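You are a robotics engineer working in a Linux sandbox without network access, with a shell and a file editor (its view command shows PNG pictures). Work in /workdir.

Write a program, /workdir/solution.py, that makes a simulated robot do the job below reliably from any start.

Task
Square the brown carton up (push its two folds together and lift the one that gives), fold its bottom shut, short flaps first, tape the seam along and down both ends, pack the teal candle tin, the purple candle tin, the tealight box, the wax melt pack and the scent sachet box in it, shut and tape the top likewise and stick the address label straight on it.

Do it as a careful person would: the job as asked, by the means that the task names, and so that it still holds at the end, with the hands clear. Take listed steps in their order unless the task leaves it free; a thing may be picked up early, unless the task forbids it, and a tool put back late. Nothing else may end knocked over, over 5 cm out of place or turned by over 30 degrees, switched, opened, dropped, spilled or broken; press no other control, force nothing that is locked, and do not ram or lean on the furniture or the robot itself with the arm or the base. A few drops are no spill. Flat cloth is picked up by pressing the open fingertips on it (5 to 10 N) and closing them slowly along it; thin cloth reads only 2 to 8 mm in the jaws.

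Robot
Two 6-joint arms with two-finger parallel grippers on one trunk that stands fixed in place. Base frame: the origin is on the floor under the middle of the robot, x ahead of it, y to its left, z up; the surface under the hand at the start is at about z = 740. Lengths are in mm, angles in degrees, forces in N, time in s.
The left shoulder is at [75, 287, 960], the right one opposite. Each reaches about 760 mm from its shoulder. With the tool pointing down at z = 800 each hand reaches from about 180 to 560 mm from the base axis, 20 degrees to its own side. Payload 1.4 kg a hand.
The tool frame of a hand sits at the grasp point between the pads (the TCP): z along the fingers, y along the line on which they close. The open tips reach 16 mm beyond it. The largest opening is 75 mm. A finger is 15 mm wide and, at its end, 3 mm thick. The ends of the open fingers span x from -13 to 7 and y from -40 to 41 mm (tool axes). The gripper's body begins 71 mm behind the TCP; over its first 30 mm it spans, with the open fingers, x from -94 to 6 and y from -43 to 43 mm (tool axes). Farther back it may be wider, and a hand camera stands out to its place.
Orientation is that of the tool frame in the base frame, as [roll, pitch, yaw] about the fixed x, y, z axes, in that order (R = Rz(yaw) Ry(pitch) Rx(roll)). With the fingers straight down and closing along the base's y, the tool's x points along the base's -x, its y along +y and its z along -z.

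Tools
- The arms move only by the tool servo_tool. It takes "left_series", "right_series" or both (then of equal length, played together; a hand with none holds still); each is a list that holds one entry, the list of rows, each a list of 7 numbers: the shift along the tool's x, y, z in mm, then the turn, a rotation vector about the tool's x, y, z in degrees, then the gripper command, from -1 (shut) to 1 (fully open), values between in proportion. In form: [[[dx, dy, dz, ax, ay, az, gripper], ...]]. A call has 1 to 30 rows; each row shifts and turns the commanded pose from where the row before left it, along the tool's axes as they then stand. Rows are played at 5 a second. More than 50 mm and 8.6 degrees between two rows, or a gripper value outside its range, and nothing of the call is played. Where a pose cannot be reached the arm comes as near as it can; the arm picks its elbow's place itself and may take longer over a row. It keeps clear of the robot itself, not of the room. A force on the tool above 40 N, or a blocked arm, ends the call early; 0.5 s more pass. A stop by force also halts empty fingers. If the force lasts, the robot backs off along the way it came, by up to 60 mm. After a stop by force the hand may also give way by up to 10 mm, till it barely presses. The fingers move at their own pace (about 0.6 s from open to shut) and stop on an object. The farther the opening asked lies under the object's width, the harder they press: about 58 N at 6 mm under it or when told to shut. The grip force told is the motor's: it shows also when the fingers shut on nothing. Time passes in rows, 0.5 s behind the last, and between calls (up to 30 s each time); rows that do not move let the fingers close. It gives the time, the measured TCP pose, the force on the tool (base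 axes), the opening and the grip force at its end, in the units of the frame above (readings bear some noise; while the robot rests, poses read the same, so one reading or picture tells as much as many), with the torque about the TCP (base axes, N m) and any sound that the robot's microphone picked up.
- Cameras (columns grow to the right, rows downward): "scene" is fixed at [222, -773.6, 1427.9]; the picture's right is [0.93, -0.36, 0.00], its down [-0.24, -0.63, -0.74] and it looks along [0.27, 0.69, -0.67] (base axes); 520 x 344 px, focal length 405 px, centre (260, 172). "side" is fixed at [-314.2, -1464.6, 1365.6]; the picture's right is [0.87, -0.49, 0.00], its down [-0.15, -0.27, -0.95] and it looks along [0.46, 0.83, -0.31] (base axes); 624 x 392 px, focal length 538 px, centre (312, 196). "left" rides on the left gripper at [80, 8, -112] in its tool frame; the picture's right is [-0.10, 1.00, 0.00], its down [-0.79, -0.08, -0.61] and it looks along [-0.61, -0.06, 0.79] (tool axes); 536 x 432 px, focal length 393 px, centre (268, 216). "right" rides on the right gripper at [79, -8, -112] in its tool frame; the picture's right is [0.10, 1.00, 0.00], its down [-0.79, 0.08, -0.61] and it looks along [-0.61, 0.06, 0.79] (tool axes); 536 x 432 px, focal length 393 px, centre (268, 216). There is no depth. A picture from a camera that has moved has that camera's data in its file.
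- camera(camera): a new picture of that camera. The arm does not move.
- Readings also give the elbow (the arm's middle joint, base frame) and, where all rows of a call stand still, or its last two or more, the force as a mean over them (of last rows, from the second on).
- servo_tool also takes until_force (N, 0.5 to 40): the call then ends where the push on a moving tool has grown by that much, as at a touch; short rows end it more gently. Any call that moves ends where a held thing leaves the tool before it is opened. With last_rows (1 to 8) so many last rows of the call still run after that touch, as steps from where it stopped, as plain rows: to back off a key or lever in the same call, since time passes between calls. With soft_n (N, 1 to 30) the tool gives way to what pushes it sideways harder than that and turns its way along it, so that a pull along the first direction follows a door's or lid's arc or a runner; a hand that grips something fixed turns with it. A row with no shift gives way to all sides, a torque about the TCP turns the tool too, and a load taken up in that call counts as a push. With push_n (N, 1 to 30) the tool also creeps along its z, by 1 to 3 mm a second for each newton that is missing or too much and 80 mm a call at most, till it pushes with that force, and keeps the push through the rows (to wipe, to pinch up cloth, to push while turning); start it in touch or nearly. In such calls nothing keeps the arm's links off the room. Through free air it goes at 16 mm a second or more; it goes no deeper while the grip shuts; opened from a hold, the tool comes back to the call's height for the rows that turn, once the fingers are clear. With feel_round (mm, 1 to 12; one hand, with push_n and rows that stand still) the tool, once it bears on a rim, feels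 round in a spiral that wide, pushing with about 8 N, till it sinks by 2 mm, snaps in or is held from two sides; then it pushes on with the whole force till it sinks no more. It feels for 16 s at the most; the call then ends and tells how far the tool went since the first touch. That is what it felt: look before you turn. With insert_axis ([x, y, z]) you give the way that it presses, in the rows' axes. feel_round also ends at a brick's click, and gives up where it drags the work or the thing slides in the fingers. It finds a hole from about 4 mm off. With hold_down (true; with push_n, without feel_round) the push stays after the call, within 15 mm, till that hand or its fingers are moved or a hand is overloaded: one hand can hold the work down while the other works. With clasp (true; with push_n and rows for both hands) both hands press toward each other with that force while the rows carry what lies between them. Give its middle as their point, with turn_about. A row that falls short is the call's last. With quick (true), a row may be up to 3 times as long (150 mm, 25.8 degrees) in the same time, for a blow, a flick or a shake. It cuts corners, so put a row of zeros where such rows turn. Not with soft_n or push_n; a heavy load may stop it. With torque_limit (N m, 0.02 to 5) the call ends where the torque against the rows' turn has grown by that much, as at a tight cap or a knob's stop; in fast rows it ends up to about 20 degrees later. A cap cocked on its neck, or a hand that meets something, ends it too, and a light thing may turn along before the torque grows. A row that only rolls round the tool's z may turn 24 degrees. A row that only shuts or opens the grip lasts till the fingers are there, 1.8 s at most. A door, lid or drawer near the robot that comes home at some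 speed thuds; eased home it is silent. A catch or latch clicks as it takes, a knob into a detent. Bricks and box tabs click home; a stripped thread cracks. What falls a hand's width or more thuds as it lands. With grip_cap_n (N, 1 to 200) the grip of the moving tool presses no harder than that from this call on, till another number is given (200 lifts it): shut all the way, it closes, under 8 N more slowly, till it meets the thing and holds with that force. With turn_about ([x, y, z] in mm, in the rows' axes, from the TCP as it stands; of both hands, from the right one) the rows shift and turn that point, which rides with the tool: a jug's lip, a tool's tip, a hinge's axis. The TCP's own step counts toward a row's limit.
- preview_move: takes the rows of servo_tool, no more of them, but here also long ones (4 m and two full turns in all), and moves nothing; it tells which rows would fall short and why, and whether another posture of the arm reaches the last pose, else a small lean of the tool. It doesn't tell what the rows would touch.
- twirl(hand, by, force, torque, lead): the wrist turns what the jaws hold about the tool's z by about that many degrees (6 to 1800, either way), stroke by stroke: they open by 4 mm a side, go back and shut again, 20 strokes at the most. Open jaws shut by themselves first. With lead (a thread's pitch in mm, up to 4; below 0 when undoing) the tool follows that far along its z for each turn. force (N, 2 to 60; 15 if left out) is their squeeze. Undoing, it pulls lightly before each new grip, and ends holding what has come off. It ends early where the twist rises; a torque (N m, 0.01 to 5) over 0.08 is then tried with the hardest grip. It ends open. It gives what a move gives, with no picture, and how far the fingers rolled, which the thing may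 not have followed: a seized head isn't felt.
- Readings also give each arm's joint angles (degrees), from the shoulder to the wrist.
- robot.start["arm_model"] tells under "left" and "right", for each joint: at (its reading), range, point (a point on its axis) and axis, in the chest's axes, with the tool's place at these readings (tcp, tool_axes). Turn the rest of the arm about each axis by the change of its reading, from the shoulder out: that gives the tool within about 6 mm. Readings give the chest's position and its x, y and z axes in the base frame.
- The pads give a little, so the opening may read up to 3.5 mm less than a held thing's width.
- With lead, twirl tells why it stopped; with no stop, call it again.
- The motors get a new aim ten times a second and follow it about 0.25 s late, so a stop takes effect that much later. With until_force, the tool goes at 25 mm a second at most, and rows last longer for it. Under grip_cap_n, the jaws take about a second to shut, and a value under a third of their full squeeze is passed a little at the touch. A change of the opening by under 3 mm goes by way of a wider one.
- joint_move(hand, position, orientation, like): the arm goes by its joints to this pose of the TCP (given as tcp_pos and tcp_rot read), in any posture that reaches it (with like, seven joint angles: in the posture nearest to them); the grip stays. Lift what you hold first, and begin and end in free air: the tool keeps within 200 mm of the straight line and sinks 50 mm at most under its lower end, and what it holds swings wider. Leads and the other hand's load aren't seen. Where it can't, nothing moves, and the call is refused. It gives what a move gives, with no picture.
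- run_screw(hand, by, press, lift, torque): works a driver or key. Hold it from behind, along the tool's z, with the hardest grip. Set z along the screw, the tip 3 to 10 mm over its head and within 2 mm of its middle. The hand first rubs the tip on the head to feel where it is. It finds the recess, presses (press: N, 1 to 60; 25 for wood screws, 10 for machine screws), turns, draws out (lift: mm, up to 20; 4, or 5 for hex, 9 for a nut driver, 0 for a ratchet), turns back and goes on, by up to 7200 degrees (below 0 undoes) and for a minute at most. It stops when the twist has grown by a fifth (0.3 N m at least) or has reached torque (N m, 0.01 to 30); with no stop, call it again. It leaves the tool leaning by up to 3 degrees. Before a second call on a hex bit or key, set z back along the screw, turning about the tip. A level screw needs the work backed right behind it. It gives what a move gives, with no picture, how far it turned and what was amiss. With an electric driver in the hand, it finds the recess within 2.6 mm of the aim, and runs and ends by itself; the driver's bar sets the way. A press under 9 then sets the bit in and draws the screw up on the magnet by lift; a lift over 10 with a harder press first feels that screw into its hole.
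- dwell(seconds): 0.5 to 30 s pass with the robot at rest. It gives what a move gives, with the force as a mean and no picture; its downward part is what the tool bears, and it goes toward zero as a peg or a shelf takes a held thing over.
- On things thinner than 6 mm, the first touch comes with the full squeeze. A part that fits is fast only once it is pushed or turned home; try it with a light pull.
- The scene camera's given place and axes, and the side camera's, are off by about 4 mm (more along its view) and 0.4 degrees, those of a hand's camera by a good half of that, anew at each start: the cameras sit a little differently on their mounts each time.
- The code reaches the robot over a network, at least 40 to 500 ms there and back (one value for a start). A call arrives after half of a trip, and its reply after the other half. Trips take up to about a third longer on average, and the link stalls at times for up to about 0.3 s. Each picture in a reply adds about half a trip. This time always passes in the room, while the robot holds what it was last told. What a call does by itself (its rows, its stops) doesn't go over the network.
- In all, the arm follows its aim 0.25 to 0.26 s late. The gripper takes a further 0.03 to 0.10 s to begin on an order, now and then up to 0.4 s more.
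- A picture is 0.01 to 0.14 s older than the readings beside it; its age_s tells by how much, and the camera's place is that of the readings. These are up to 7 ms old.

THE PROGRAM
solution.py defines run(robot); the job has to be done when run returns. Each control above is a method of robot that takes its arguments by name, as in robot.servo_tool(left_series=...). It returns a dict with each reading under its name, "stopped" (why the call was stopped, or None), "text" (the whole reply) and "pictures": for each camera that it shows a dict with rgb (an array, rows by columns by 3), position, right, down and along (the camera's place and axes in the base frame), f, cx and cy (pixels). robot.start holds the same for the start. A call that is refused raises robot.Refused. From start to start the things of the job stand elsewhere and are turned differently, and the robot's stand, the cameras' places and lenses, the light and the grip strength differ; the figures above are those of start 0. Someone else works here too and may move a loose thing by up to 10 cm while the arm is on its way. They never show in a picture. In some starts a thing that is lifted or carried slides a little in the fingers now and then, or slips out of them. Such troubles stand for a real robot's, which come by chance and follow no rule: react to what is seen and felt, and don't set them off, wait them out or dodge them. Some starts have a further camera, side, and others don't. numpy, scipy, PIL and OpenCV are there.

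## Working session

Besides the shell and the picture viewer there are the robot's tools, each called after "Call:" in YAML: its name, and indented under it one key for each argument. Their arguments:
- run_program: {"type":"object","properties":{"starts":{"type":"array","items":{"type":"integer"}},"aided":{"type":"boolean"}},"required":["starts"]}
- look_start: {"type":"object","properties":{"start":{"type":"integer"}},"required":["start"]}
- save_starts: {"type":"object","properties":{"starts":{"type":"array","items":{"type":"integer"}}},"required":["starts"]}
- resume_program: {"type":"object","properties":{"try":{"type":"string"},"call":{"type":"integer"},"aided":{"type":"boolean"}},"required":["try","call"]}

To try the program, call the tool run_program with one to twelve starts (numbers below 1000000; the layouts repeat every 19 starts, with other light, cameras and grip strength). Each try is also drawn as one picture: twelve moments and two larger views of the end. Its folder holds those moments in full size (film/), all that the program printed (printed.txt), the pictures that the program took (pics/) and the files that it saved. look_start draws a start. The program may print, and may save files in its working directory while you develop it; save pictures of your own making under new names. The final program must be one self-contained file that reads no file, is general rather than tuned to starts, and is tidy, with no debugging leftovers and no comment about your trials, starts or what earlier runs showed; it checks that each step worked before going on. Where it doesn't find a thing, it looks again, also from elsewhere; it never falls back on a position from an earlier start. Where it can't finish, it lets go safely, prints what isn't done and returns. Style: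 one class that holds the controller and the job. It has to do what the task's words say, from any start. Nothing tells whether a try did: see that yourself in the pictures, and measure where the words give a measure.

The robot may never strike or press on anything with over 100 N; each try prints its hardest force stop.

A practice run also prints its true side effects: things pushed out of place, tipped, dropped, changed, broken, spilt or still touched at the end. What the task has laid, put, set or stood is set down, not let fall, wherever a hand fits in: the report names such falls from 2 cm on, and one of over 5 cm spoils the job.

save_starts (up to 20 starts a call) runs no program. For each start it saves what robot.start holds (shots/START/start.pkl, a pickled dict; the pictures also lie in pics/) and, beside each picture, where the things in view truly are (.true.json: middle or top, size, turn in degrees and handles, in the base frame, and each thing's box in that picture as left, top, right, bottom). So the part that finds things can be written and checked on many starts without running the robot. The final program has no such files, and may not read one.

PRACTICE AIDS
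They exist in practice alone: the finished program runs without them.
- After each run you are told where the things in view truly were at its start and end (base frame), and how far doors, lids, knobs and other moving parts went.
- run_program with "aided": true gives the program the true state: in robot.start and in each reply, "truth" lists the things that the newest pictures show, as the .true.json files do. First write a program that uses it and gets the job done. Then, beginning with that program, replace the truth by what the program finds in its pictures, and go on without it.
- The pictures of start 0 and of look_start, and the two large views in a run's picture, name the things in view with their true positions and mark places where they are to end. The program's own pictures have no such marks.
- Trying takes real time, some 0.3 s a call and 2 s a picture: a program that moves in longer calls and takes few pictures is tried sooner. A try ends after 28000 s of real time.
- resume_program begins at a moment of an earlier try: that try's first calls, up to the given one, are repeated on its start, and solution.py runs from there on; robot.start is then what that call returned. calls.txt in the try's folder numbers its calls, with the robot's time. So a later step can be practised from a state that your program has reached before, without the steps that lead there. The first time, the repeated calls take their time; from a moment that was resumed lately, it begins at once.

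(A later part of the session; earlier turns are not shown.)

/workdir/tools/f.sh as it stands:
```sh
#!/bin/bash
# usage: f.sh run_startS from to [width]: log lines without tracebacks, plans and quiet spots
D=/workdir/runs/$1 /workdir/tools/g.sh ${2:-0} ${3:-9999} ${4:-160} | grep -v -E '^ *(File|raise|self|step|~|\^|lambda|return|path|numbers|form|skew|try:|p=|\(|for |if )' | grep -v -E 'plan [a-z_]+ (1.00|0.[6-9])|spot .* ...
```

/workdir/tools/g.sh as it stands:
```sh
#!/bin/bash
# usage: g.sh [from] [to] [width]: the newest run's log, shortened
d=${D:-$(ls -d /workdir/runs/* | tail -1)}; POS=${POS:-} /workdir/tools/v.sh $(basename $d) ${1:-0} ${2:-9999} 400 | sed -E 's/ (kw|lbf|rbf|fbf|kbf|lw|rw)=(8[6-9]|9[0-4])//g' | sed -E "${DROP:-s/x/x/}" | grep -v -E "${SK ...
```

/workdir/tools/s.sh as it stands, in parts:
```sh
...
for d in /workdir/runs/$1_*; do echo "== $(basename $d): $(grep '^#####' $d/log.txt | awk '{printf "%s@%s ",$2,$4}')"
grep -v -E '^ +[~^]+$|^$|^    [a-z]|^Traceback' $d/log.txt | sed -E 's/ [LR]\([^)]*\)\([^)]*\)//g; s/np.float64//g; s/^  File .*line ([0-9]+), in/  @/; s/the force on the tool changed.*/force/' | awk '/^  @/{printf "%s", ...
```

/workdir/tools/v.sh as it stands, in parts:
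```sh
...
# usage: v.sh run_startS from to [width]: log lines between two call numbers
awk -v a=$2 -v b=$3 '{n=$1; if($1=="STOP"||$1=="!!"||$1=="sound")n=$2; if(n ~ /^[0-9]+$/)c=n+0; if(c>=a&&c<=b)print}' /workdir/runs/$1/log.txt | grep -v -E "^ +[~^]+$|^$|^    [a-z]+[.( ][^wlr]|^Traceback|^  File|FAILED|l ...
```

```bash
cd /workdir; tools/f.sh 102_start11 32 905 150 | grep -v 'spot' | cut -c1-150 | awk 'NR<48 || NR>(NR_T-0)' NR_T=9999 ; echo ...; tools/f.sh 102_start11 800 905 170 | cut -c1-170 | tail -32
```

```text
32 edge 504.09907773388164 0.055 0.001 C(469 -156 742)y-123t0
32 layout 208.0 [ 345. -200. -98.] [ 400. -160. -56.] [ 435. -200. -64.] [ 433. -217.5 -121.7] [514.9 113.9 -0.7] [ 418. -517.4 11.4] C(469 -156 742)y
##### survey call 32 t 64.8 wall ser:18/243/38s cam:14/0/9s cpu 7s
47 dragged 1 C(358 -127 742)y-102t0
50 plan opening 0.50 [10. 22. 12. 10.] 2.1s
 !! 64 right row 1 (row 1: the arm would meet the robot's body; short by 5.0 mm and 0.0 degrees) 
 !! 69 right row 1 (row 1: the arm would meet the robot's body; short by 10.0 mm and 3.0 degrees) 
 !! 70 right row 1 (row 1: the arm would meet the robot's body; short by 9.0 mm and 3.0 degrees) 
 !! 71 right row 1 (row 1: the arm would meet the robot's body; short by 8.0 mm and 1.0 degrees) 
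 !! 72 right row 1 (row 1: the arm would meet the robot's body; short by 11.0 mm and 2.0 degrees) 
 !! 73 right row 1 (row 1: the arm would meet the robot's body; short by 9.0 mm and 2.0 degrees) 
 !! 74 right row 1 (row 1: the arm would meet the robot's body; short by 13.0 mm and 2.0 degrees) 
 !! 75 right row 1 (row 1: the arm would meet the robot's body; short by 11.0 mm and 2.0 degrees) 
 !! 76 right row 1 (row 1: the arm would meet the robot's body; short by 10.0 mm and 2.0 degrees) 
 !! 77 right row 1 (row 1: the arm would meet the robot's body; short by 9.0 mm and 2.0 degrees) 
 !! 78 right row 1 (row 1: the arm would meet the robot's body; short by 11.0 mm and 1.0 degrees) 
 !! 79 right row 1 (row 1: the arm would meet the robot's body; short by 12.0 mm and 1.0 degrees) 
 !! 80 right row 1 (row 1: the arm would meet the robot's body; short by 13.0 mm and 2.0 degrees) 
80 prised -5 -5 C(358 -127 742)y-102t0
 !! 81 right row 1 (row 1: the arm would meet the robot's body; short by 10.0 mm and 2.0 degrees) 
 !! 82 right row 1 (row 1: the arm would meet the robot's body; short by 10.0 mm and 2.0 degrees) 
83 opened False 5.3 C(358 -127 742)y-102t0
 !! 87 right row 1 (row 1: the arm would meet the robot's body; short by 10.0 mm and 3.0 degrees) 
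 !! 88 right row 1 (row 1: the arm would meet the robot's body; short by 10.0 mm and 3.0 degrees) 
 !! 89 right row 1 (row 1: the arm would meet the robot's body; short by 8.0 mm and 1.0 degrees) 
 !! 90 right row 1 (row 1: the arm would meet the robot's body; short by 11.0 mm and 2.0 degrees) 
 !! 91 right row 1 (row 1: the arm would meet the robot's body; short by 10.0 mm and 2.0 degrees) 
 !! 92 right row 1 (row 1: the arm would meet the robot's body; short by 11.0 mm and 2.0 degrees) 
 !! 93 right row 1 (row 1: the arm would meet the robot's body; short by 11.0 mm and 2.0 degrees) 
 !! 94 right row 1 (row 1: the arm would meet the robot's body; short by 10.0 mm and 2.0 degrees) 
 !! 95 right row 1 (row 1: the arm would meet the robot's body; short by 12.0 mm and 3.0 degrees) 
 !! 96 right row 1 (row 1: the arm would meet the robot's body; short by 9.0 mm and 2.0 degrees) 
 !! 97 right row 1 (row 1: the arm would meet the robot's body; short by 11.0 mm and 1.0 degrees) 
 !! 98 right row 1 (row 1: the arm would meet the robot's body; short by 11.0 mm and 1.0 degrees) 
 !! 99 right row 1 (row 1: the arm would meet the robot's body; short by 12.0 mm and 2.0 degrees) 
99 prised -4 -4 C(358 -127 742)y-102t0
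 !! 100 right row 1 (row 1: the arm would meet the robot's body; short by 11.0 mm and 2.0 degrees) 
 !! 101 right row 1 (row 1: the arm would meet the robot's body; short by 9.0 mm and 2.0 degrees) 
102 opened False 6.6 C(358 -127 742)y-102t0
 !! 106 right row 1 (row 1: the arm would meet the robot's body; short by 9.0 mm and 3.0 degrees) 
 !! 107 right row 1 (row 1: the arm would meet the robot's body; short by 10.0 mm and 3.0 degrees) 
 !! 108 right row 1 (row 1: the arm would meet the robot's body; short by 9.0 mm and 1.0 degrees) 
 !! 109 right row 1 (row 1: the arm would meet the robot's body; short by 11.0 mm and 2.0 degrees) 
 !! 110 right row 1 (row 1: the arm would meet the robot's body; short by 10.0 mm and 2.0 degrees) 
 !! 111 right row 1 (row 1: the arm would meet the robot's body; short by 11.0 mm and 2.0 degrees) 
 !! 112 right row 1 (row 1: the arm would meet the robot's body; short by 12.0 mm and 2.0 degrees) 
 !! 113 right row 1 (row 1: the arm would meet the robot's body; short by 11.0 mm and 2.0 degrees) 
...
##### upend call 850 t 1060.6 wall ser:16/171/36s cam:3/0/2s cpu 1s
850 plan folding -0.48 [ 7. -78. 51. -0. 12. 35. -5. -1. -7.] 4.1s
 why left slack 8@13 q[ 28. 50. 46. 45. 54. -36.]; solid 48 label ball -10 moment 10; touched -5 1 ball -42 moment 9; gap 66@12
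 why right slack 14@0 q[ 5. 34. 55. 55. 94. -7.]; solid 112 poster ball -49 moment 10; touched -1 3 ball -41 moment 10; gap 66@12
853 spot carton (560 -122 -79) moved (-2 6 -2) 0.94 0.53 err (5 2 -2)
868 held [[8.4, 8.7, 6.6, 9.6, 7.1, 4.7, 5.3, 18.9], [3.7, 5.0, 6.0, 5.6, 3.9, 3.5, 4.9, 9.4]] C(480 -135 866)y-79t90 lbf=127 rbf=163
870 let go C(480 -133 866)y-79t90 lbf=75 rbf=99
##### short call 870 t 1115.9 wall ser:18/96/35s cam:1/0/1s dwe:1/75/16s cpu 4s
870 plan folding 0.10 [ 40. -20. 60. -2. 88. 47. -49. -20. 1.] 3.5s
 why left slack 4@0 q[ 34. 56. 38. 19. 103. 1.]; solid 77 poster ball -50 moment 0; touched 1 5 ball -13 moment 10; gap 39@10
 why right slack 21@13 q[ 31. -1. 139. -21. 91. -35.]; solid 170 table ball -10 moment 1; touched 25 5 ball -39 moment 2; gap 39@10
898 held [[19.0, 17.6, 21.9, 28.8, 31.2, 31.1, 25.4, 6.6]] C(477 -131 866)y-75t90 rbf=99
900 let go C(477 -131 866)y-75t90 kbf=53 rbf=99
##### far call 900 t 1168.0 wall ser:28/84/43s cam:1/0/1s dwe:1/40/8s cpu 4s
900 plan folding -0.99 [ 45. -91. 60. 49. -34. 15. 37. -11. -11.] 3.7s
 why left slack 13@0 q[ 31. 49. 53. 7. 83. -26.]; solid 42 label ball -10 moment 1; touched -10 5 ball -19 moment 9; gap 23@7
 why right slack 41@0 q[19. 10. 90. 47. 77. 52.]; solid 166 poster ball -30 moment 10; touched 12 5 ball -39 moment 2; gap 23@7
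900 trouble Traceback (most recent call last):
packer.Failed: there is no room for the hands at the carton
 C(477 -131 866)y-75t90 kbf=53 rbf=99
902 plan folding -1.02 [ 41. 59. -24. -60. -46. 4. 44. -10. -9.] 3.6s
 why left slack 9@2 q[ 25. 53. 75. -10. 73. 109.]; solid 44 poster ball -49 moment 13; touched -10 7 ball -35 moment 13; gap 28@6
 why right slack 51@0 q[ 16. 5. 101. 37. 73. 66.]; solid 165 poster ball -30 moment 10; touched 10 5 ball -39 moment 2; gap 28@6
902 trouble Traceback (most recent call last):
packer.Failed: there is no room for the hands at the carton
 C(477 -131 866)y-75t90
902 plan folding -1.01 [ 45. 26. 60. -57. -28. 28. 17. 1. -20.] 3.9s
 why left slack 17@0 q[27. 48. 58. -1. 82. 24.]; solid 46 poster ball -50 moment 13; touched -10 7 ball -34 moment 13; gap 34@9
 why right slack 16@0 q[28. 24. 63. 72. 99. 49.]; solid 169 label ball -50 moment 10; touched 18 5 ball -42 moment 2; gap 34@9
902 trouble Traceback (most recent call last):
packer.Failed: there is no room for the hands at the carton
 C(477 -131 866)y-75t90
```

```bash
cd /workdir; for s in 0 1 4 5 6 8 11 12 13 14 15 16; do echo "== $s $(grep -E ' (opened|prised) ' runs/102_start$s/log.txt | sed -E 's/ [LR]\([^)]*\)\([^)]*\)//g; s/ C\(.*//; s/^[0-9]+ //; s/prised/p/; s/opened//; s/([0-9]\.[0-9])[0-9]+/\1/' | tr '\n' ';' | cut -c1-420) $(grep -m1 levels runs/102_start$s/log.txt | cut -d' ' -f3,4)"; done
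```

```text
== 0 p 1 -29; True 5.3; (-2.0 -1.0)
== 1  None 5.3;p -1 -28; True 4.3; (-2.7 4.7)
== 4 p 16 -6; False 5.3; None 6.6;p 0 -29; True 4.3; (0.2 2.8)
== 5  None 5.3;p 0 -31; True 4.3; (-0.5 0.3)
== 6 p 0 -30; True 5.3; (0.4 2.1)
== 8  None 5.3;p -2 -31; True 4.3; (0.1 -1.0)
== 11 p -5 -5; False 5.3;p -4 -4; False 6.6;p -1 -1; False 4.0;p -4 -5; False 6.0;p -1 -1; False 7.3;p -1 -1; False 4.7;p -2 -2; False 6.7;p -16 -16; False 8.0;p -7 -7; False 5.4;p -5 -5; False 7.4;p -4 -4; False 8.7;p 0 0; False 6.1;p -11 -11; False 8.1;p -7 -8; False 9.4;p -6 -7; False 6.8;p -1 -1; False 8.7;p -6 -6; False 10.1;p 1 1; False 7.4;p 0 0; False 9.4;p 0 0; False 10.7;p 0 0; False 8.1; None 10.1; None 9.1; Non (-0.0 1.9)
== 12 p -2 -32 kw=134 lw=46 rw=46; True 5.3 kw=134 lw=46 rw=46; (1.6 0.3)
== 13 p -4 -33; True 5.3; (-0.1 -3.3)
== 14 p -2 -31; True 5.3; (-0.6 -2.3)
== 15 p -4 -32; True 5.3; (2.0 -2.8)
== 16 p -2 -30; True 5.3; (3.1 2.1)
```

```bash
cd /workdir; POS='s/x/x/' tools/f.sh 102_start5 581 965 210 | cut -c1-210 | grep -v ' spot .* FAILED' | head -70
```

```text
581 shown tealight box 3808.0 R(354 -119 948)(-0 -1 -1) C(426 -95 792)y-59t90 c(-31 48 26)y66t0 c(23 48 25)y11t7 ftf=8 t(-24 -18 25)y-3t5
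##### tealight call 581 t 1313.2 wall ser:40/311/100s cam:9/0/10s serF:4/10/10s cpu 2s
581 plan carrying -2.85 [-15. 23. -4.] 0.1s
 why right slack -15@1 q[ 38. 51. 87. 32. 79. 133.]; solid -43 carton ball -27 moment 0; touched 36 table ball -40 moment 1; gap 369@0
581 plan carrying -1.28 [-5. 4. -7. 63.] 0.2s
 why right slack -18@1 q[ 43. 58. 69. 49. 86. 136.]; solid -16 carton ball -10 moment 3; touched 42 table ball -40 moment 1; gap 259@2
588 took wax melt pack 45.6 L(420 90 748)(-0 -0 0) C(426 -95 792)y-59t90 c(-31 48 26)y66t0 c(23 48 25)y11t7 ftf=8 t(-24 -18 25)y-3t5
596 put wax melt pack [-0.4 0.4 -3.7] L(360 49 746)(-6 4 14) C(427 -96 792)y-59t90 c(-31 48 26)y66t0 c(24 49 25)y11t7 ftf=8 t(-24 -18 25)y-3t5
604 spot wax melt pack (352 54 -40) moved (-6 4 -1) 1.00 0.75 err (-3 -0 -1)
609 took wax melt pack 45.6 R(334 69 747)(-1 -2 1) C(428 -102 792)y-59t90 c(-32 48 26)y66t0 c(23 48 25)y11t7 ftf=8 t(-24 -18 25)y-3t5
619 low [-16.9 1.2 -16.7] R(414 -168 796)(-3 6 24) C(420 -120 783)y-66t56 c(-39 50 37)y44t34 c(19 50 36)y8t34 t(-41 11 63)y-3t34 w(57 80 87)y12t24
 STOP 620 stopped in row 1 (right hand): force
620 put wax melt pack [0. 0. 0.] R(416 -169 800)(-2 4 11) C(420 -121 783)y-66t57 c(-39 50 37)y45t33 c(19 51 36)y7t32 t(-42 10 62)y-3t33 w(58 79 88)y13t26
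623 shown wax melt pack 3744.0 R(434 -145 943)(0 0 -1) C(437 -109 792)y-61t90 c(-39 47 26)y50t0 c(17 48 25)y7t6 t(-41 -0 25)y-3t0 w(63 51 45)y2t38
##### wax call 623 t 1415.6 wall ser:31/217/79s cam:7/0/7s serF:4/10/10s cpu 2s
623 plan carrying -4.14 [-15. -9. -41.] 0.1s
 why right slack -53@1 q[ 40. 69. 52. 45. 88. 171.]; solid 12 label ball -36 moment 1; touched 36 table ball -40 moment 1; gap 397@1
623 plan carrying 0.33 [ 13. -10. -43. -59.] 0.3s
 why left slack 3@0 q[ 22. 65. 37. 82. 78. -109.]; solid 5 carton ball -29 moment 2; touched 45 table ball -42 moment 1; gap 34@2
623 plan carrying -2.26 [ 24. -10. 40. 14.] 0.2s
 why right slack -2@1 q[40. 82. 21. 53. 86. -8.]; solid -34 carton ball -10 moment 0; touched 43 table ball -42 moment 1; gap 253@2
623 plan carrying 0.34 [ 13. -10. -62. -30.] 0.2s
 why left slack 3@0 q[ 22. 65. 37. 82. 78. -109.]; solid 5 carton ball -29 moment 2; touched 45 table ball -42 moment 1; gap 33@2
628 spot scent sachet box (521 97 49) moved (3 -1 -0) 0.75 1.00 err (5 -8 -1)
633 took scent sachet box 38.9 L(527 104 748)(-1 1 1) C(437 -109 792)y-61t90 c(-39 47 26)y50t0 c(17 48 25)y7t6 t(-41 -0 25)y-3t0 w(63 51 45)y2t38
640 put scent sachet box [ 0.3 -0.4 -4.4] L(354 69 746)(-4 4 20) C(437 -109 792)y-61t90 c(-39 47 26)y50t0 c(17 48 25)y7t6 t(-41 -0 25)y-3t0 w(63 51 45)y2t38
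657 took scent sachet box 38.9 R(365 64 746)(0 0 1) C(437 -109 792)y-61t90 c(-39 47 26)y50t0 c(17 48 25)y7t6 t(-41 -0 25)y-3t0 w(63 51 45)y2t38
664 spot carton (370 -153 -62) moved (-39 -21 -4) 0.82 1.09 err (-2 -3 -1)
667 low [ 2.3 1.8 -2.1] R(382 -123 817)(-2 -0 -1) C(437 -109 792)y-61t90 c(-39 47 26)y50t0 c(17 48 25)y7t6 s(-11 26 83)y0t7 t(-41 -0 25)y-3t0 w(63 51 45)y2t38
672 put scent sachet box [ 2.9 -0.4 -4.6] R(381 -121 791)(-2 -1 6) C(437 -109 792)y-61t90 c(-39 47 26)y50t0 c(17 47 25)y6t8 s(-11 27 57)y0t7 t(-41 -0 25)y-3t0 w(63 50 45)y3t39
675 shown scent sachet box 2944.0 R(380 -127 947)(-0 0 -2) C(437 -110 792)y-61t90 c(-39 47 26)y50t0 c(16 47 25)y7t5 s(-12 27 56)y1t2 t(-41 -0 25)y-3t0 w(62 50 44)y3t36
##### scent call 675 t 1553.8 wall ser:39/336/114s cam:9/0/11s serF:4/10/10s cpu 3s
 STOP 690 stopped in row 2 (right hand): the force on the tool passed its limit at 46 N (the readings are from after the stop); the commanded pose is now the measured one
 STOP 693 stopped in row 2 (right hand): the force on the tool passed its limit at 45 N (the readings are from after the stop); the commanded pose is now the measured one
 STOP 694 stopped in row 3 (right hand): the force on the tool passed its limit at 52 N (the readings are from after the stop); the commanded pose is now the measured one
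 STOP 695 stopped in row 3 (right hand): the force on the tool passed its limit at 46 N (the readings are from after the stop); the commanded pose is now the measured one
695 held [[15.4, 14.6, 11.5, 14.6, 14.2, 12.8, 13.5, 0.0], [7.1, 3.3, 3.0, 2.4, 2.8, 19.0, 39.2, 0.0]] L(392 -75 855)(0 1 1) R(430 -194 816)(-7 -0 16) C(438 -109 792)y-61t90 c(-49 48 26)y49t0 c(4 47 22)y8t0 ltf
697 let go L(392 -75 856)(-1 1 3) R(471 -261 942)(-4 0 -1) C(438 -110 792)y-60t90 c(-53 49 26)y48t0 c(1 47 22)y7t0 ltf=72 rtf=72 s(-25 27 55)y2t3 t(-40 0 25)y-3t0 w(61 49 38)y2t26
 STOP 707 stopped in row 1 (right hand): the force on the tool passed its limit at 46 N (the readings are from after the stop); the commanded pose is now the measured one
 STOP 710 stopped in row 2 (right hand): the force on the tool passed its limit at 43 N (the readings are from after the stop); the commanded pose is now the measured one
 STOP 712 stopped in row 1 (right hand): the force on the tool passed its limit at 42 N (the readings are from after the stop); the commanded pose is now the measured one
 STOP 713 stopped in row 6 (right hand): the force on the tool passed its limit at 44 N (the readings are from after the stop); the commanded pose is now the measured one
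 STOP 714 stopped in row 6 (right hand): the force on the tool passed its limit at 44 N (the readings are from after the stop); the commanded pose is now the measured one
 STOP 716 stopped in row 2 (right hand): the force on the tool passed its limit at 49 N (the readings are from after the stop); the commanded pose is now the measured one
 STOP 717 stopped in row 7 (right hand): the force on the tool passed its limit at 45 N (the readings are from after the stop); the commanded pose is now the measured one
 STOP 718 stopped in row 8 (right hand): the force on the tool passed its limit at 41 N (the readings are from after the stop); the commanded pose is now the measured one
 STOP 719 stopped in row 9 (right hand): the force on the tool passed its limit at 44 N (the readings are from after the stop); the commanded pose is now the measured one
 STOP 721 stopped in row 4 (right hand): the arm was blocked (hand on something outside); the commanded pose is now the measured one
721 held [[9.9, 9.7, 26.4, 35.4, 0.0, 27.7, 0.0, 0.0]] L(415 -63 861)(0 1 1) R(287 -75 917)(0 -1 1) C(460 -95 792)y-62t90 c(-0 47 22)y8t0 c(-55 46 26)y45t0 ltf=72 rtf=72 s(-28 24 56)y0t3 t(-45 -3 25)y-5t0 w(59 
723 let go L(414 -67 865)(-1 0 1) R(253 -165 938)(1 1 0) C(446 -116 792)y-63t90 c(-0 46 22)y8t0 c(-54 46 26)y45t0 ltf=64 rtf=72 s(-28 23 55)y0t3 t(-44 -3 25)y-6t0 w(59 50 38)y1t26
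 STOP 741 stopped in row 2 (right hand): the force on the tool passed its limit at 53 N (the readings are from after the stop); the commanded pose is now the measured one
743 held [[4.6, 7.1, 14.0, 27.3, 20.8, 27.4, 33.7, 50.5]] L(439 -45 865)(4 3 -0) R(310 -122 855)(-13 -11 29) C(492 -86 792)y-60t90 c(-1 47 22)y8t0 c(-54 46 26)y46t0 ftf=5 ktf=7 ltf=65 s(-28 24 55)y1t3 t(-45 -3 
745 let go L(438 -46 865)(0 2 2) R(249 -152 950)(2 0 1) C(491 -87 792)y-60t90 c(-1 47 22)y9t0 c(-54 46 26)y46t0 ftf=5 ltf=64 rtf=72 s(-27 24 56)y1t3 t(-43 -3 25)y-4t0 w(60 51 38)y1t26
746 let go L(348 -5 941)(2 -2 -1) R(249 -152 950)(1 0 1) C(452 -97 792)y-47t90 c(-2 47 22)y8t0 c(-55 47 26)y46t0 ltf=42 rtf=72 s(-28 25 55)y1t3 t(-44 -2 25)y-5t0 w(58 51 38)y0t26
##### near2 call 746 t 1719.6 wall ser:67/278/171s cam:1/0/1s dwe:3/118/29s cpu 3s
755 spot carton (392 -153 -48) moved (20 1 11) 0.73 1.52 err ?
763 spot carton (394 -156 -48) moved (1 -3 -0) 0.68 1.33 err ?
 STOP 788 stopped in row 2 (left hand): the force on the tool passed its limit at 48 N (the readings are from after the stop); the commanded pose is now the measured one
 STOP 790 stopped in row 3 (left hand): the force on the tool passed its limit at 43 N (the readings are from after the stop); the commanded pose is now the measured one
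790 held [[13.1, 17.2, 21.4, 24.3, 26.5, 28.4, 29.0, 0.0]] L(449 -107 898)(-0 3 6) R(288 -193 833)(-1 -0 -1) C(447 -131 792)y-56t90 c(-1 48 22)y9t0 c(-55 46 26)y45t0 ftf=4 ltf=42 rtf=72 s(-28 23 55)y0t3 t(-45 -
792 let go L(448 -57 931)(-3 3 -1) R(285 -208 947)(0 0 -2) C(425 -109 792)y-43t90 c(-1 47 22)y9t0 c(-55 46 26)y45t0 ltf=42 rtf=72 s(-28 23 55)y0t3 t(-45 -4 25)y-6t0 w(59 51 38)y0t26
800 spot carton (368 -168 -45) moved (-26 -12 4) 0.65 1.33 err ?
808 spot carton (368 -170 -46) moved (0 -2 -1) 0.59 1.32 err (-4 -5 -3)
835 held [[12.5, 14.4, 17.5, 19.4, 21.0, 21.7, 22.4, 23.0]] L(418 -145 855)(22 22 18) R(287 -222 830)(-15 -15 7) C(429 -137 792)y-52t90 c(-2 47 22)y8t0 c(-56 46 26)y44t0 ftf=5 ltf=43 rtf=72 s(-28 22 55)y-1t3 t(
837 let go L(440 -90 938)(-4 3 -2) R(283 -241 942)(0 0 -0) C(406 -121 792)y-40t90 c(-2 47 22)y9t0 c(-55 45 26)y44t0 ltf=42 rtf=72 s(-29 22 56)y0t3 t(-46 -5 25)y-6t0 w(58 52 38)y0t26
##### shut2 call 837 t 1949.4 wall ser:77/571/203s cam:12/0/12s dwe:2/42/12s cpu 4s
872 trouble Traceback (most recent call last):
packer.Failed: the carton is not to be found
 C(406 -121 792)y-40t90 c(-2 47 22)y9t0 c(-55 45 26)y44t0 s(-29 22 56)y0t3 t(-46 -5 25)y-6t0 w(58 52 38)y0t26
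 !! 873 left row 2 (row 2: joint 4 at its end (1 is at the shoulder); short by 8.0 mm and 0.0 degrees) 
```

View /workdir/runs/102_start5/film.png

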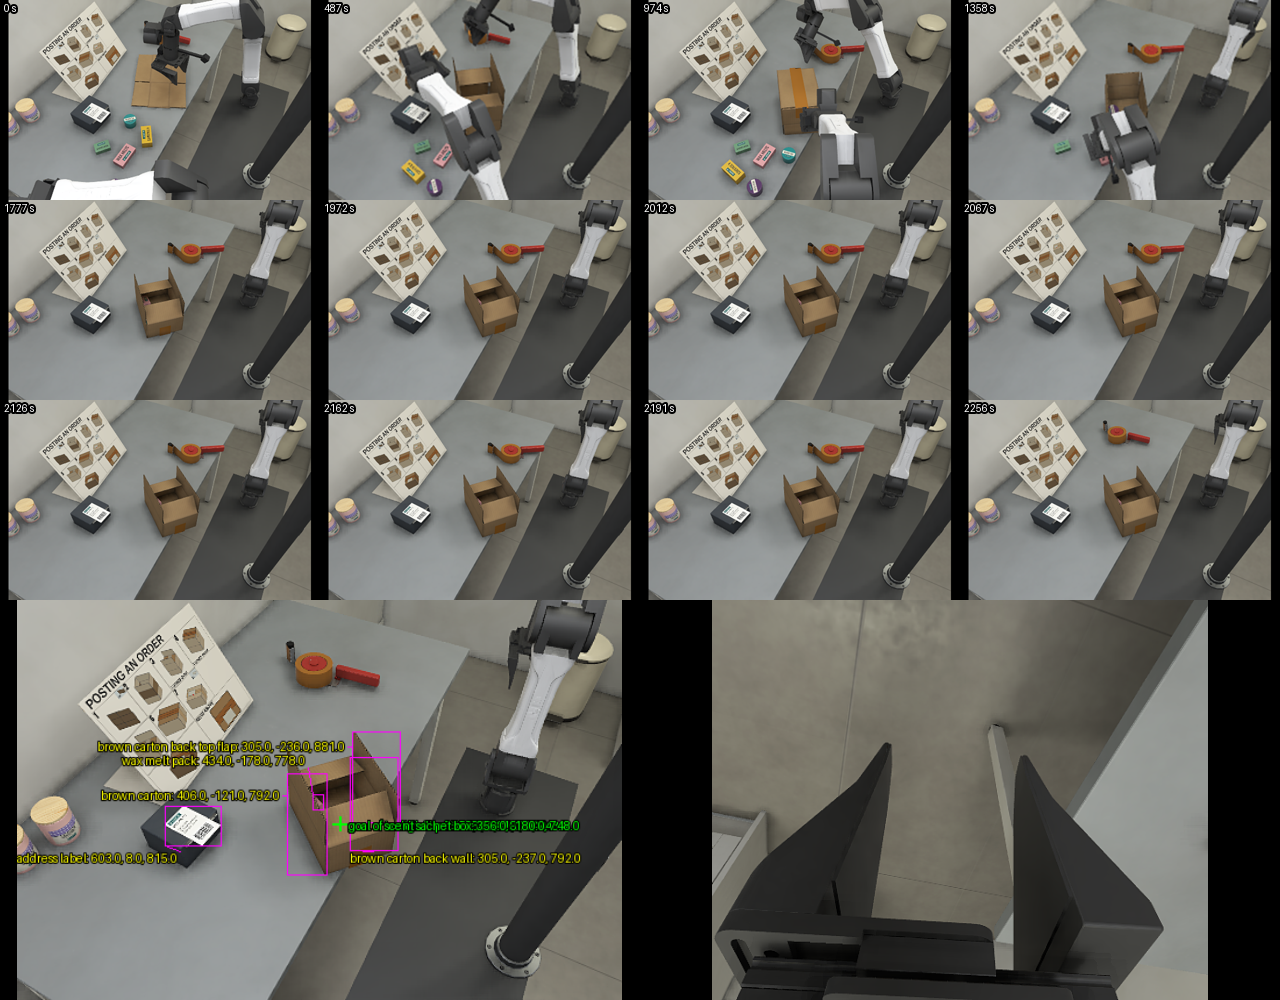

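```bash
cd /workdir; for s in 0 4 5 8 12 15; do echo "== $s"; sed -n '/##### upright/,/##### scent/p' runs/102_start$s/log.txt | grep -E ' low | put .*[ctws]\(|spot carton|STOP' | grep -v -E 'put .* L\(' | sed -E 's/stopped in row/r/; s/the force on the tool changed.*//; s/ [a-z]{2,3}=-?[0-9]+//g; s/ candle tin| melt pack| sachet box|light box//; s/ R\([^)]*\)//' | awk '/spot carton/{printf "%s ", $7 $8 $9 "e" $13 $14 $15; next} {print}' | cut -c1-215; done
```

```text
== 0
moved(-1-1eerr(-1-1 moved(-011eerr(-19 414 low [-2.   2.5 -2.4](-3 0 1) C(457 -106 792)y-57t90 c(-21 24 57)y-53t15
418 put teal [-5.4 -0.5 -3.6](2 -1 2) C(457 -106 792)y-57t90 c(-20 30 32)y-52t17
moved(01eerr(-1-0 moved(7-0eerr(7-1 435 low [-2.5  2.1 -5.3](-0 -0 3) C(457 -106 792)y-57t90 c(-18 28 25)y-49t6 c(32 28 62)y36t16
440 put purple [ 0.  -1.2 -6.2](-3 -0 6) C(443 -87 792)y-56t90 c(-36 28 26)y-49t0 c(28 31 35)y41t26
moved(-1318eerr(-1-1 moved(-212eerr(-211 488 low [-10.5  -3.7  -1.5](-1 0 2) C(445 -86 792)y-57t88 c(-37 28 28)y-48t2 c(18 32 26)y38t6 t(-48 -21 45)y0t10
  STOP 489 r 1 (right hand): 
489 put tea [0. 0. 0.](-1 -1 3) C(446 -85 792)y-57t86 c(-37 43 28)y-46t4 c(18 39 27)y35t7 t(-47 -4 39)y0t9
moved(-2-1eerr(-1-1 moved(46eerr(35 525 low [-16.7 -10.5  -5.5](-0 -0 4) C(445 -88 792)y-58t87 c(-37 43 28)y-46t3 c(20 47 27)y33t7 t(-47 -12 30)y-10t3 w(48 -6 50)y-1t2
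  STOP 526 r 1 (right hand): 
526 put wax [0. 0. 0.](-3 -2 7) C(446 -87 792)y-57t86 c(-36 44 28)y-46t4 c(20 49 26)y33t7 t(-47 -11 31)y-10t4 w(47 -3 47)y-4t1
moved(8-1eerr(-1-1 moved(22eerr(12 568 low [ 4.  -0.5 -2.5](-0 -0 0) C(447 -87 792)y-54t90 c(-37 43 26)y-46t0 c(18 49 25)y30t6 s(-7 21 83)y0t3 t(-47 -13 25)y-10t0 w(43 -11 19)y-5t0
573 put scent [ 1.  -0.5 -4.2](0 -1 4) C(447 -87 792)y-54t90 c(-37 43 26)y-46t0 c(18 49 25)y30t6 s(-6 24 56)y0t2 t(-47 -13 25)y-10t0 w(43 -11 19)y-5t0
== 4
moved(30eerr(-1-4 moved(-210eerr(-36 515 low [-1.6  0.2 -0. ](-2 -0 1) C(461 -107 792)y-56t90 c(-29 23 54)y-83t16
519 put teal [-5.  -2.7 -4.3](2 -1 4) C(461 -107 792)y-56t90 c(-29 29 33)y-82t19
538 put purple [-1.2 -0.8 -0.4](-1 -1 1) C(461 -107 792)y-56t90 c(-24 26 26)y-78t8
moved(-01eerr(-1-4 moved(3-3eerr(1-6 557 low [-1.1  3.8 -0.2](-1 0 0) C(461 -107 792)y-56t90 c(-24 26 26)y-78t8 c(35 27 55)y-1t15
561 put purple [-1.7  1.8 -2. ](-3 -2 5) C(454 -100 792)y-57t90 c(-26 26 26)y-78t3 c(28 30 32)y0t15
moved(-62eerr(-2-4 moved(-110eerr(-36 605 low [-10.2  -2.8  -4.3](-0 -0 3) C(458 -105 792)y-58t89 c(-30 27 27)y-78t1 c(25 34 26)y1t7 t(-40 -24 51)y3t5
  STOP 606 r 1 (right hand): 
606 put tea [0. 0. 0.](0 1 4) C(460 -104 792)y-58t87 c(-30 40 28)y-78t4 c(25 38 28)y0t8 t(-36 -8 43)y3t5
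moved(-1-2eerr(-2-4 moved(2-3eerr(1-7 650 low [-16.5 -11.5  -4.8](1 -0 4) C(460 -109 792)y-60t87 c(-31 44 28)y-73t3 c(25 47 27)y-1t8 t(-36 -10 30)y2t3 w(56 -2 51)y3t2
  STOP 651 r 1 (right hand): 
651 put wax [0. 0. 0.](-2 -1 5) C(462 -107 792)y-58t86 c(-32 43 28)y-74t4 c(25 49 27)y-1t8 t(-36 -9 30)y2t4 w(54 -2 49)y0t0
moved(7-1eerr(-2-3 moved(0-0eerr(-1-3 696 low [ 4.8  1.6 -2.5](0 -0 1) C(460 -106 792)y-54t90 c(-32 43 26)y-73t0 c(22 48 25)y-4t7 s(-17 19 80)y3t2 t(-37 -10 25)y1t0 w(51 -10 19)y-2t0
700 put scent [ 3.   0.6 -4.4](-4 -2 5) C(460 -106 792)y-54t90 c(-32 43 26)y-73t1 c(22 48 25)y-4t7 s(-17 21 56)y3t2 t(-37 -10 25)y1t0 w(51 -10 19)y-2t0
== 5
moved(-04eerr(-2-1 moved(-60eerr(-7-1 479 low [-1.1  0.2 -0.8](0 -1 0) C(479 -99 792)y-57t90 c(-28 32 55)y62t16
483 put teal [-7.  -2.3 -4.3](2 -0 2) C(479 -99 792)y-57t90 c(-28 40 33)y62t19
moved(21eerr(-2-1 moved(2-4eerr(0-5 519 low [-3.3 -0.   1.3](0 0 0) C(480 -98 792)y-56t90 c(-24 31 26)y66t7 c(30 33 54)y4t16
523 put purple [-3.3 -1.5 -2.4](-1 0 2) C(472 -88 792)y-57t90 c(-31 32 26)y67t0 c(23 36 32)y5t16
moved(-612eerr(-1-2 moved(-63eerr(-71 571 low [-21.3  -5.4  -1.2](-2 0 4) C(476 -86 792)y-58t87 c(-31 42 28)y66t3 c(23 41 27)y8t7 t(-30 -5 55)y1t3
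578 put tea [-4.8 -3.9 -6.9](7 -4 14) C(476 -83 792)y-60t90 c(-31 48 26)y66t0 c(24 48 25)y11t7 t(-26 -17 32)y0t11
e e 619 low [-16.9   1.2 -16.7](-3 6 24) C(420 -120 783)y-66t56 c(-39 50 37)y44t34 c(19 50 36)y8t34 t(-41 11 63)y-3t34 w(57 80 87)y12t24
  STOP 620 r 1 (right hand): 
620 put wax [0. 0. 0.](-2 4 11) C(420 -121 783)y-66t57 c(-39 50 37)y45t33 c(19 51 36)y7t32 t(-42 10 62)y-3t33 w(58 79 88)y13t26
e moved(-39-21eerr(-2-3 667 low [ 2.3  1.8 -2.1](-2 -0 -1) C(437 -109 792)y-61t90 c(-39 47 26)y50t0 c(17 48 25)y7t6 s(-11 26 83)y0t7 t(-41 -0 25)y-3t0 w(63 51 45)y2t38
672 put scent [ 2.9 -0.4 -4.6](-2 -1 6) C(437 -109 792)y-61t90 c(-39 47 26)y50t0 c(17 47 25)y6t8 s(-11 27 57)y0t7 t(-41 -0 25)y-3t0 w(63 50 45)y3t39
== 8
moved(1-2eerr(-1-4 moved(-47eerr(-53 463 low [-3.5  0.1  1.3](-1 -0 1) C(439 -121 792)y-53t90 c(-25 33 56)y53t17
467 put teal [-7.5 -1.9 -2.6](3 0 2) C(439 -121 792)y-54t90 c(-25 39 34)y54t22
moved(33eerr(-1-5 moved(0-1eerr(-1-5 503 low [-4.2  0.3 -1.2](-0 -0 1) C(442 -119 792)y-54t90 c(-22 24 26)y67t8 c(42 30 57)y56t15
508 put purple [-2.5 -0.3 -4.5](-1 -1 5) C(437 -110 792)y-54t90 c(-23 25 26)y67t8 c(34 28 32)y56t16
moved(-610eerr(-2-4 moved(3-1eerr(-0-6 556 low [ 32.5 -41.7 -51.6](-5 4 34) C(439 -109 792)y-54t90 c(-31 20 33)y72t21 c(34 32 26)y57t0 t(-56 -22 79)y40t105
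  STOP 557 r 1 (right hand): the force on the tool passed its limit at 40 N (the readings are from after the stop); the commanded pose is now the measured one
557 put tea [0. 0. 0.](-1 0 6) C(439 -108 792)y-54t89 c(-20 26 26)y69t4 c(34 31 27)y57t1 t(-57 -18 78)y45t106
moved(10eerr(-2-4 moved(-1-2eerr(-2-5 599 low [-17.9  -5.   -8.7](-1 -0 7) C(438 -109 792)y-53t89 c(-17 29 26)y66t6 c(38 32 27)y53t1 t(-54 -29 28)y52t178 w(57 -7 60)y1t4
  STOP 600 r 1 (right hand): 
600 put wax [0. 0. 0.](-3 -0 9) C(438 -109 792)y-53t89 c(-17 29 25)y66t6 c(41 40 27)y53t1 t(-54 -29 26)y52t179 w(62 6 58)y1t1
  STOP 616 r 3 (left hand): 
moved(-1-1eerr(-2-4 moved(-54eerr(-70 639 low [-2.5 -0.1 -0.3](-2 -0 1) C(436 -109 792)y-53t90 c(-17 29 25)y66t6 c(40 43 26)y52t0 s(-10 32 78)y1t7 t(-54 -29 25)y53t180 w(56 -14 30)y0t90
642 put scent [ 1.  -2.7 -3.1](1 0 4) C(436 -109 792)y-53t90 c(-20 29 26)y66t0 c(40 43 26)y52t0 s(-14 32 58)y1t6 t(-55 -30 25)y53t180 w(56 -14 30)y0t90
== 12
moved(-55eerr? moved(25eerr(-613 377 low [ 0.2 -0.2 -1.1](-1 0 1) C(466 -121 792)y-57t90 c(-33 23 55)y-69t15
381 put teal [ 1.  -1.4 -3.6](-3 -3 7) C(466 -121 792)y-57t90 c(-32 23 32)y-70t16
moved(-24eerr(-1011 moved(10-11eerr(00 423 low [-1.  -0.4  0.1](0 -1 1) C(465 -121 792)y-58t90 c(-33 24 26)y-70t0 c(19 28 56)y0t16
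427 put purple [-1.  -0.5 -1.9](0 -1 1) C(453 -108 792)y-59t90 c(-34 25 26)y-72t0 c(19 31 31)y1t16
moved(-1415eerr(-1010 moved(43eerr(-713 473 low [-0.2 -3.2 -2.6](1 0 1) C(453 -108 792)y-59t90 c(-34 25 26)y-71t0 c(20 33 25)y1t6 t(-59 -32 51)y0t4
477 put tea [-0.3 -2.5 -3.7](1 0 5) C(453 -108 792)y-59t90 c(-34 25 26)y-71t0 c(20 33 25)y1t6 t(-59 -31 27)y0t3
moved(-3-5eerr(-99 moved(9-9eerr(-10 513 low [-15.1 -10.8  -4.8](-0 -1 4) C(452 -113 792)y-61t88 c(-37 34 27)y-70t2 c(17 40 26)y1t6 t(-60 -31 28)y1t2 w(35 -9 52)y-1t3
  STOP 514 r 1 (right hand): 
514 put wax [0. 0. 0.](-2 -1 6) C(452 -113 792)y-61t89 c(-36 34 27)y-70t1 c(18 49 26)y2t6 t(-58 -31 28)y1t1 w(36 -1 49)y-1t1
moved(-11eerr(-1010 moved(31eerr(-610 560 low [1.1 2.3 0.4](-1 0 1) C(450 -113 792)y-60t90 c(-36 34 26)y-71t0 c(19 48 25)y1t6 s(-18 21 83)y0t5 t(-59 -30 25)y0t0 w(35 -3 19)y0t0
565 put scent [ 1.1  0.1 -3.1](-2 -3 6) C(450 -113 792)y-60t90 c(-37 34 26)y-71t0 c(19 48 25)y1t6 s(-19 21 57)y0t4 t(-59 -30 25)y0t0 w(35 -3 19)y0t0
== 15
moved(0-0eerr(40 moved(-56eerr(-06 375 low [-1.4  0.2 -4.4](0 0 1) C(498 -133 792)y-62t90 c(-29 30 63)y-34t16
380 put teal [-4.5 -0.9 -6.4](-0 -1 3) C(498 -133 792)y-62t90 c(-29 36 37)y-34t18
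moved(11eerr? moved(8-5eerr(10-5 402 low [-3.8  3.7 -3.1](0 -0 3) C(501 -132 792)y-62t90 c(-18 32 31)y-35t23 c(31 28 61)y88t17
405 put purple [-3.1  0.7 -4.1](1 -2 2) C(489 -112 792)y-61t90 c(-17 35 33)y-62t74 c(32 29 39)y87t17
moved(-1119eerr(20 moved(-713eerr(-413 446 low [-2.   0.2 -3.8](-0 1 2) C(489 -112 792)y-61t90 c(-13 35 30)y-84t87 c(39 31 28)y-89t1 t(-43 -26 57)y0t4
451 put tea [18.7  2.9 -3.4](-4 -1 5) C(478 -120 792)y-62t90 c(-11 25 30)y88t87 c(39 33 27)y-88t0 t(-51 -33 28)y2t5
  STOP 466 r 3 (left hand): 
moved(-8-11eerr(5-0 moved(3-1eerr(8-1 490 low [-15.5  -6.9  -5.6](-1 1 3) C(481 -123 792)y-62t88 c(-12 45 31)y64t87 c(39 42 27)y-89t2 t(-51 -33 28)y2t2 w(45 -8 52)y0t4
497 put wax [ -7.5  -1.4 -13.7](2 -1 11) C(481 -123 792)y-61t90 c(-12 45 30)y77t87 c(39 48 26)y-89t0 t(-51 -38 31)y-1t13 w(46 -13 33)y-1t9
moved(-48-27eerr(0-3 moved(0-0eerr(1-4 534 low [-2.1  0.1  1.4](-0 -1 0) C(434 -145 792)y-60t90 c(-12 41 30)y86t87 c(39 48 26)y-89t0 s(-15 27 82)y2t8 t(-53 -36 25)y-8t0 w(46 -9 19)y0t0
537 put scent [-3.3 -2.8 -4.5](2 -3 13) C(434 -145 792)y-60t90 c(-13 42 30)y84t87 c(39 48 26)y-89t0 s(-16 30 66)y2t9 t(-53 -35 25)y-8t0 w(46 -9 19)y0t0
```

```bash
cd /workdir; POS='s/x/x/' tools/f.sh 102_start8 857 920 170 | cut -c1-170 | sed -E 's/ C\(.*//' | head -24; grep -c . runs/102_start8/log.txt; echo; POS='s/x/x/' tools/f.sh 102_start14 310 470 190 | grep -v ' roll ' | cut -c1-190 | head -50
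```

```text
857 label [-2.6 -5.3 -0.9] [1. 1.] R(341 -189 980)(2 2 1) A(448 -149 846)y-147t0
##### label call 857 t 1692.9 wall ser:36/289/91s cam:7/0/6s cpu 1s
 STOP 863 stopped in row 1 (right hand): force
869 spot tape gun (412 -606 35) moved (2 -8 0) 0.96 0.57 err (-4 -11 0)
871 spot tape gun (410 -597 35) moved (-2 8 -1) 1.00 0.50 err (-6 -2 -0)
 STOP 875 stopped in row 1 (right hand): force
881 spot tape gun (411 -606 35) moved (2 -8 1) 0.96 0.59 err (-6 -11 0)
883 spot tape gun (410 -597 35) moved (-1 9 -0) 1.00 0.49 err (-7 -2 -0)
 STOP 888 stopped in row 1 (right hand): force
894 spot tape gun (411 -606 35) moved (1 -9 0) 0.96 0.59 err (-6 -11 0)
896 spot tape gun (411 -596 35) moved (-1 9 -0) 1.00 0.50 err (-6 -1 -0)
905 spot tape gun (412 -605 35) moved (1 -9 1) 0.96 0.59 err (-5 -10 0)
907 spot tape gun (410 -597 35) moved (-2 8 -1) 1.00 0.49 err (-7 -2 -0)
 STOP 912 stopped in row 1 (right hand): force
918 spot tape gun (412 -605 35) moved (2 -8 1) 0.96 0.57 err (-5 -10 0)
920 spot tape gun (410 -597 35) moved (-2 8 -1) 1.00 0.50 err (-7 -2 -0)
563

310 let go L(477 -112 1013)(-2 0 -2) R(275 -209 1017)(-0 -0 -1) C(335 -240 866)y-61t90 fbf=51 kbf=53 lbf=96
##### shut call 310 t 652.1 wall ser:26/109/170s cam:2/0/2s dwe:2/42/10s cpu 10s
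318 gun 21.8 R(450 -648 754)(-1 1 1) C(335 -240 866)y-61t90
328 spot carton (390 -202 -62) moved (-4 -1 3) 0.95 1.00 err ?
337 seam 0.5 0.6 0.108 0.005 L(359 -149 918)(1 -1 11) C(335 -240 866)y-61t90 lbf=96
337 down L(359 -149 918)(1 -1 11) C(335 -240 866)y-61t90 lbf=96
345 gun 21.9 L(359 -149 918)(1 -1 13) R(372 -639 754)(-1 2 1) C(335 -240 866)y-61t90 lbf=96
351 roller 1.5 36.4 L(359 -149 918)(0 -1 14) R(488 -348 1112)(0 0 -6) C(335 -240 866)y-61t90 G(493 -368 1079)t89 lbf=96
394 taped L(405 -111 957)(-1 0 -1) R(279 8 996)(0 -2 -4) C(352 -252 866)y-55t90 G(298 -27 983)t89 lbf=96
 sound 397 snap
408 spot carton (404 -209 -55) moved (17 -11 6) 1.00 1.00 err ?
414 tape contrast [30 30 30 30 30 30 30 30 30 30 30 30 31] [31 30 30 30 30 30 30] [28 30 30 30 29 29 29] R(413 -393 1002)(1 -0 1) C(352 -252 866)y-55t90 lbf=96
##### tape call 414 t 880.8 wall ser:91/623/238s cam:11/0/11s serF:2/2/3s cpu 2s
425 met (-3.5 2.3) L(339 -118 836)(-3 4 2) R(467 -299 839)(0 -2 -0) C(353 -252 866)y-55t90 lbf=96
426 shoved 6.4 L(336 -118 843)(-2 3 1) R(445 -309 842)(3 -4 -0) C(338 -252 873)y-60t92 lbf=96
427 released L(313 -81 896)(-1 0 -1) R(469 -348 900)(-2 2 -1) C(335 -252 866)y-60t90 lbf=96
438 met (-3.2 4.1) L(289 -145 827)(-1 4 1) R(400 -338 831)(2 -4 0) C(338 -254 866)y-59t90 lbf=96
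439 shoved 7.9 L(338 -116 874)(-2 3 2) R(453 -306 875)(-1 -3 1) C(437 -195 898)y-60t147
440 released L(316 -77 931)(-0 0 -2) R(472 -346 935)(-3 2 -1) C(338 -250 895)y-58t180
446 inspect (180, 153, 90) [ 294.9 -275.5 -57.9 -1.2] [0.1 0.2 0.9 0.9 0.2 0.1] C(338 -250 895)y-58t180
446 plan stand_up -2.62 [-8. 48.] 0.6s
 why left slack -0@2 q[ 89. 80. 27. 17. 158. -44.]; solid 89 label ball -50 moment 11; touched 22 0 ball -41 moment 4; gap -2@3
446 trouble Traceback (most recent call last):
packer.Failed: there is no room for the hands at the carton
 C(338 -250 895)y-58t180
446 plan stand_up -2.62 [-8. 48.] 0.6s
 why left slack -0@2 q[ 89. 79. 28. 16. 158. -45.]; solid 89 label ball -50 moment 11; touched 21 0 ball -41 moment 4; gap -2@3
446 trouble Traceback (most recent call last):
packer.Failed: there is no room for the hands at the carton
 C(338 -250 895)y-58t180
446 plan stand_up -2.62 [-8. 48.] 0.5s
 why left slack -0@2 q[ 89. 80. 28. 17. 158. -44.]; solid 89 label ball -50 moment 11; touched 22 0 ball -41 moment 4; gap -2@3
446 trouble Traceback (most recent call last):
packer.Failed: there is no room for the hands at the carton
 C(338 -250 895)y-58t180
452 gun 21.9 R(376 -640 756)(-2 2 1) C(338 -250 895)y-58t180
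```

```bash
cd /workdir; POS='s/x/x/' tools/f.sh 102_start15 611 800 230 | sed -E 's/ [cstw]\([^)]*\)y-?[0-9]+t[0-9]+//g; s/ [LR]\([^)]*\)\([^)]*\)//g; s/ [klr]w=[0-9]+//g; s/ +/ /g' | cut -c1-170 | head -90
```

```text
611 let go C(449 -172 792)y-57t90 ftf=51 ktf=49
##### shut2 call 611 t 1273.1 wall ser:18/123/40s cam:2/0/2s dwe:1/40/9s cpu 1s
618 spot carton (391 -222 -55) moved (1 -4 1) 0.76 0.62 err (5 -7 1)
623 met (-2.6 -0.6) C(449 -172 792)y-57t90 ktf=49
624 shoved 1.7 C(480 -183 792)y-60t90 ftf=51 ktf=49
625 released C(480 -183 792)y-60t90 ftf=51 ktf=49
631 spot carton (425 -241 -59) moved (5 -14 1) 0.87 0.38 err (11 -18 1)
638 seam 16.0 2.6 0.011 0.003 C(480 -183 792)y-60t90 ftf=89 ktf=90
638 down C(480 -183 792)y-60t90 ftf=89 ktf=90
646 gun 21.7 ftf=89 ktf=90
653 roller -70.5 0.0 G(540 -389 998)t84 ftf=89 ktf=90
653 trouble Traceback (most recent call last):
packer.Slipped
 G(540 -389 998)t84 ftf=89 ktf=90
671 spot tape gun (394 -598 35) moved (-3 -2 2) 0.66 1.63 err (-2 -7 0)
672 spot carton (419 -226 -61) moved (-19 7 -4) 0.82 1.00 err ?
675 spot carton (423 -238 -60) moved (4 -12 1) 1.00 0.35 err ?
682 seam 13.5 2.6 0.011 0.004 ftf=88 ktf=89
682 down ftf=88 ktf=89
684 spot tape gun (394 -591 34) moved (0 7 -1) 1.00 0.48 err (-2 0 -1)
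690 gun 21.7 ftf=89 ktf=89
697 roller -70.5 0.0 G(513 -385 1000)t86 ftf=89 ktf=90
697 trouble Traceback (most recent call last):
packer.Slipped
 G(513 -385 1000)t86 ftf=89 ktf=90
715 spot tape gun (391 -593 36) moved (-3 -2 2) 0.68 1.68 err (-2 -6 0)
716 spot carton (422 -229 -61) moved (-2 9 -2) 0.82 1.00 err ?
719 spot carton (424 -239 -61) moved (3 -10 1) 0.87 0.38 err ?
726 seam 12.5 0.6 0.012 0.004 ftf=89 ktf=90 ltf=-3
726 down ftf=89 ktf=90 ltf=-3
728 spot tape gun (391 -586 35) moved (-0 7 -1) 1.00 0.47 err (-2 1 -1)
734 gun 21.8 ftf=89 ktf=90 ltf=-3
741 roller -70.5 0.0 G(530 -394 999)t84 ftf=89 ktf=90 ltf=-3
741 trouble Traceback (most recent call last):
packer.Slipped
 G(530 -394 999)t84 ftf=89 ktf=90 ltf=-3
758 spot tape gun (390 -589 38) moved (-1 -3 3) 0.68 1.71 err (-2 -6 1)
759 spot carton (422 -229 -61) moved (-13 3 -1) 0.82 1.00 err ?
762 spot carton (422 -235 -61) moved (-0 -6 1) 0.95 0.35 err ?
767 seam 10.5 1.1 0.012 0.004 ftf=88 ktf=89 ltf=-5
767 down ftf=88 ktf=89 ltf=-5
769 spot tape gun (389 -583 36) moved (-1 6 -1) 1.00 0.47 err (-3 0 -1)
775 gun 22.1 ftf=88 ktf=89 ltf=-5
781 roller -70.5 0.0 G(510 -400 998)t84 ftf=88 ktf=89 ltf=-5
781 trouble Traceback (most recent call last):
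packer.Slipped
 G(510 -400 998)t84 ftf=88 ktf=89 ltf=-5
798 spot tape gun (387 -584 39) moved (-2 -1 2) 0.66 1.71 err (-2 -6 1)
799 spot carton (421 -229 -61) moved (-0 6 -1) 0.82 1.00 err ?
```

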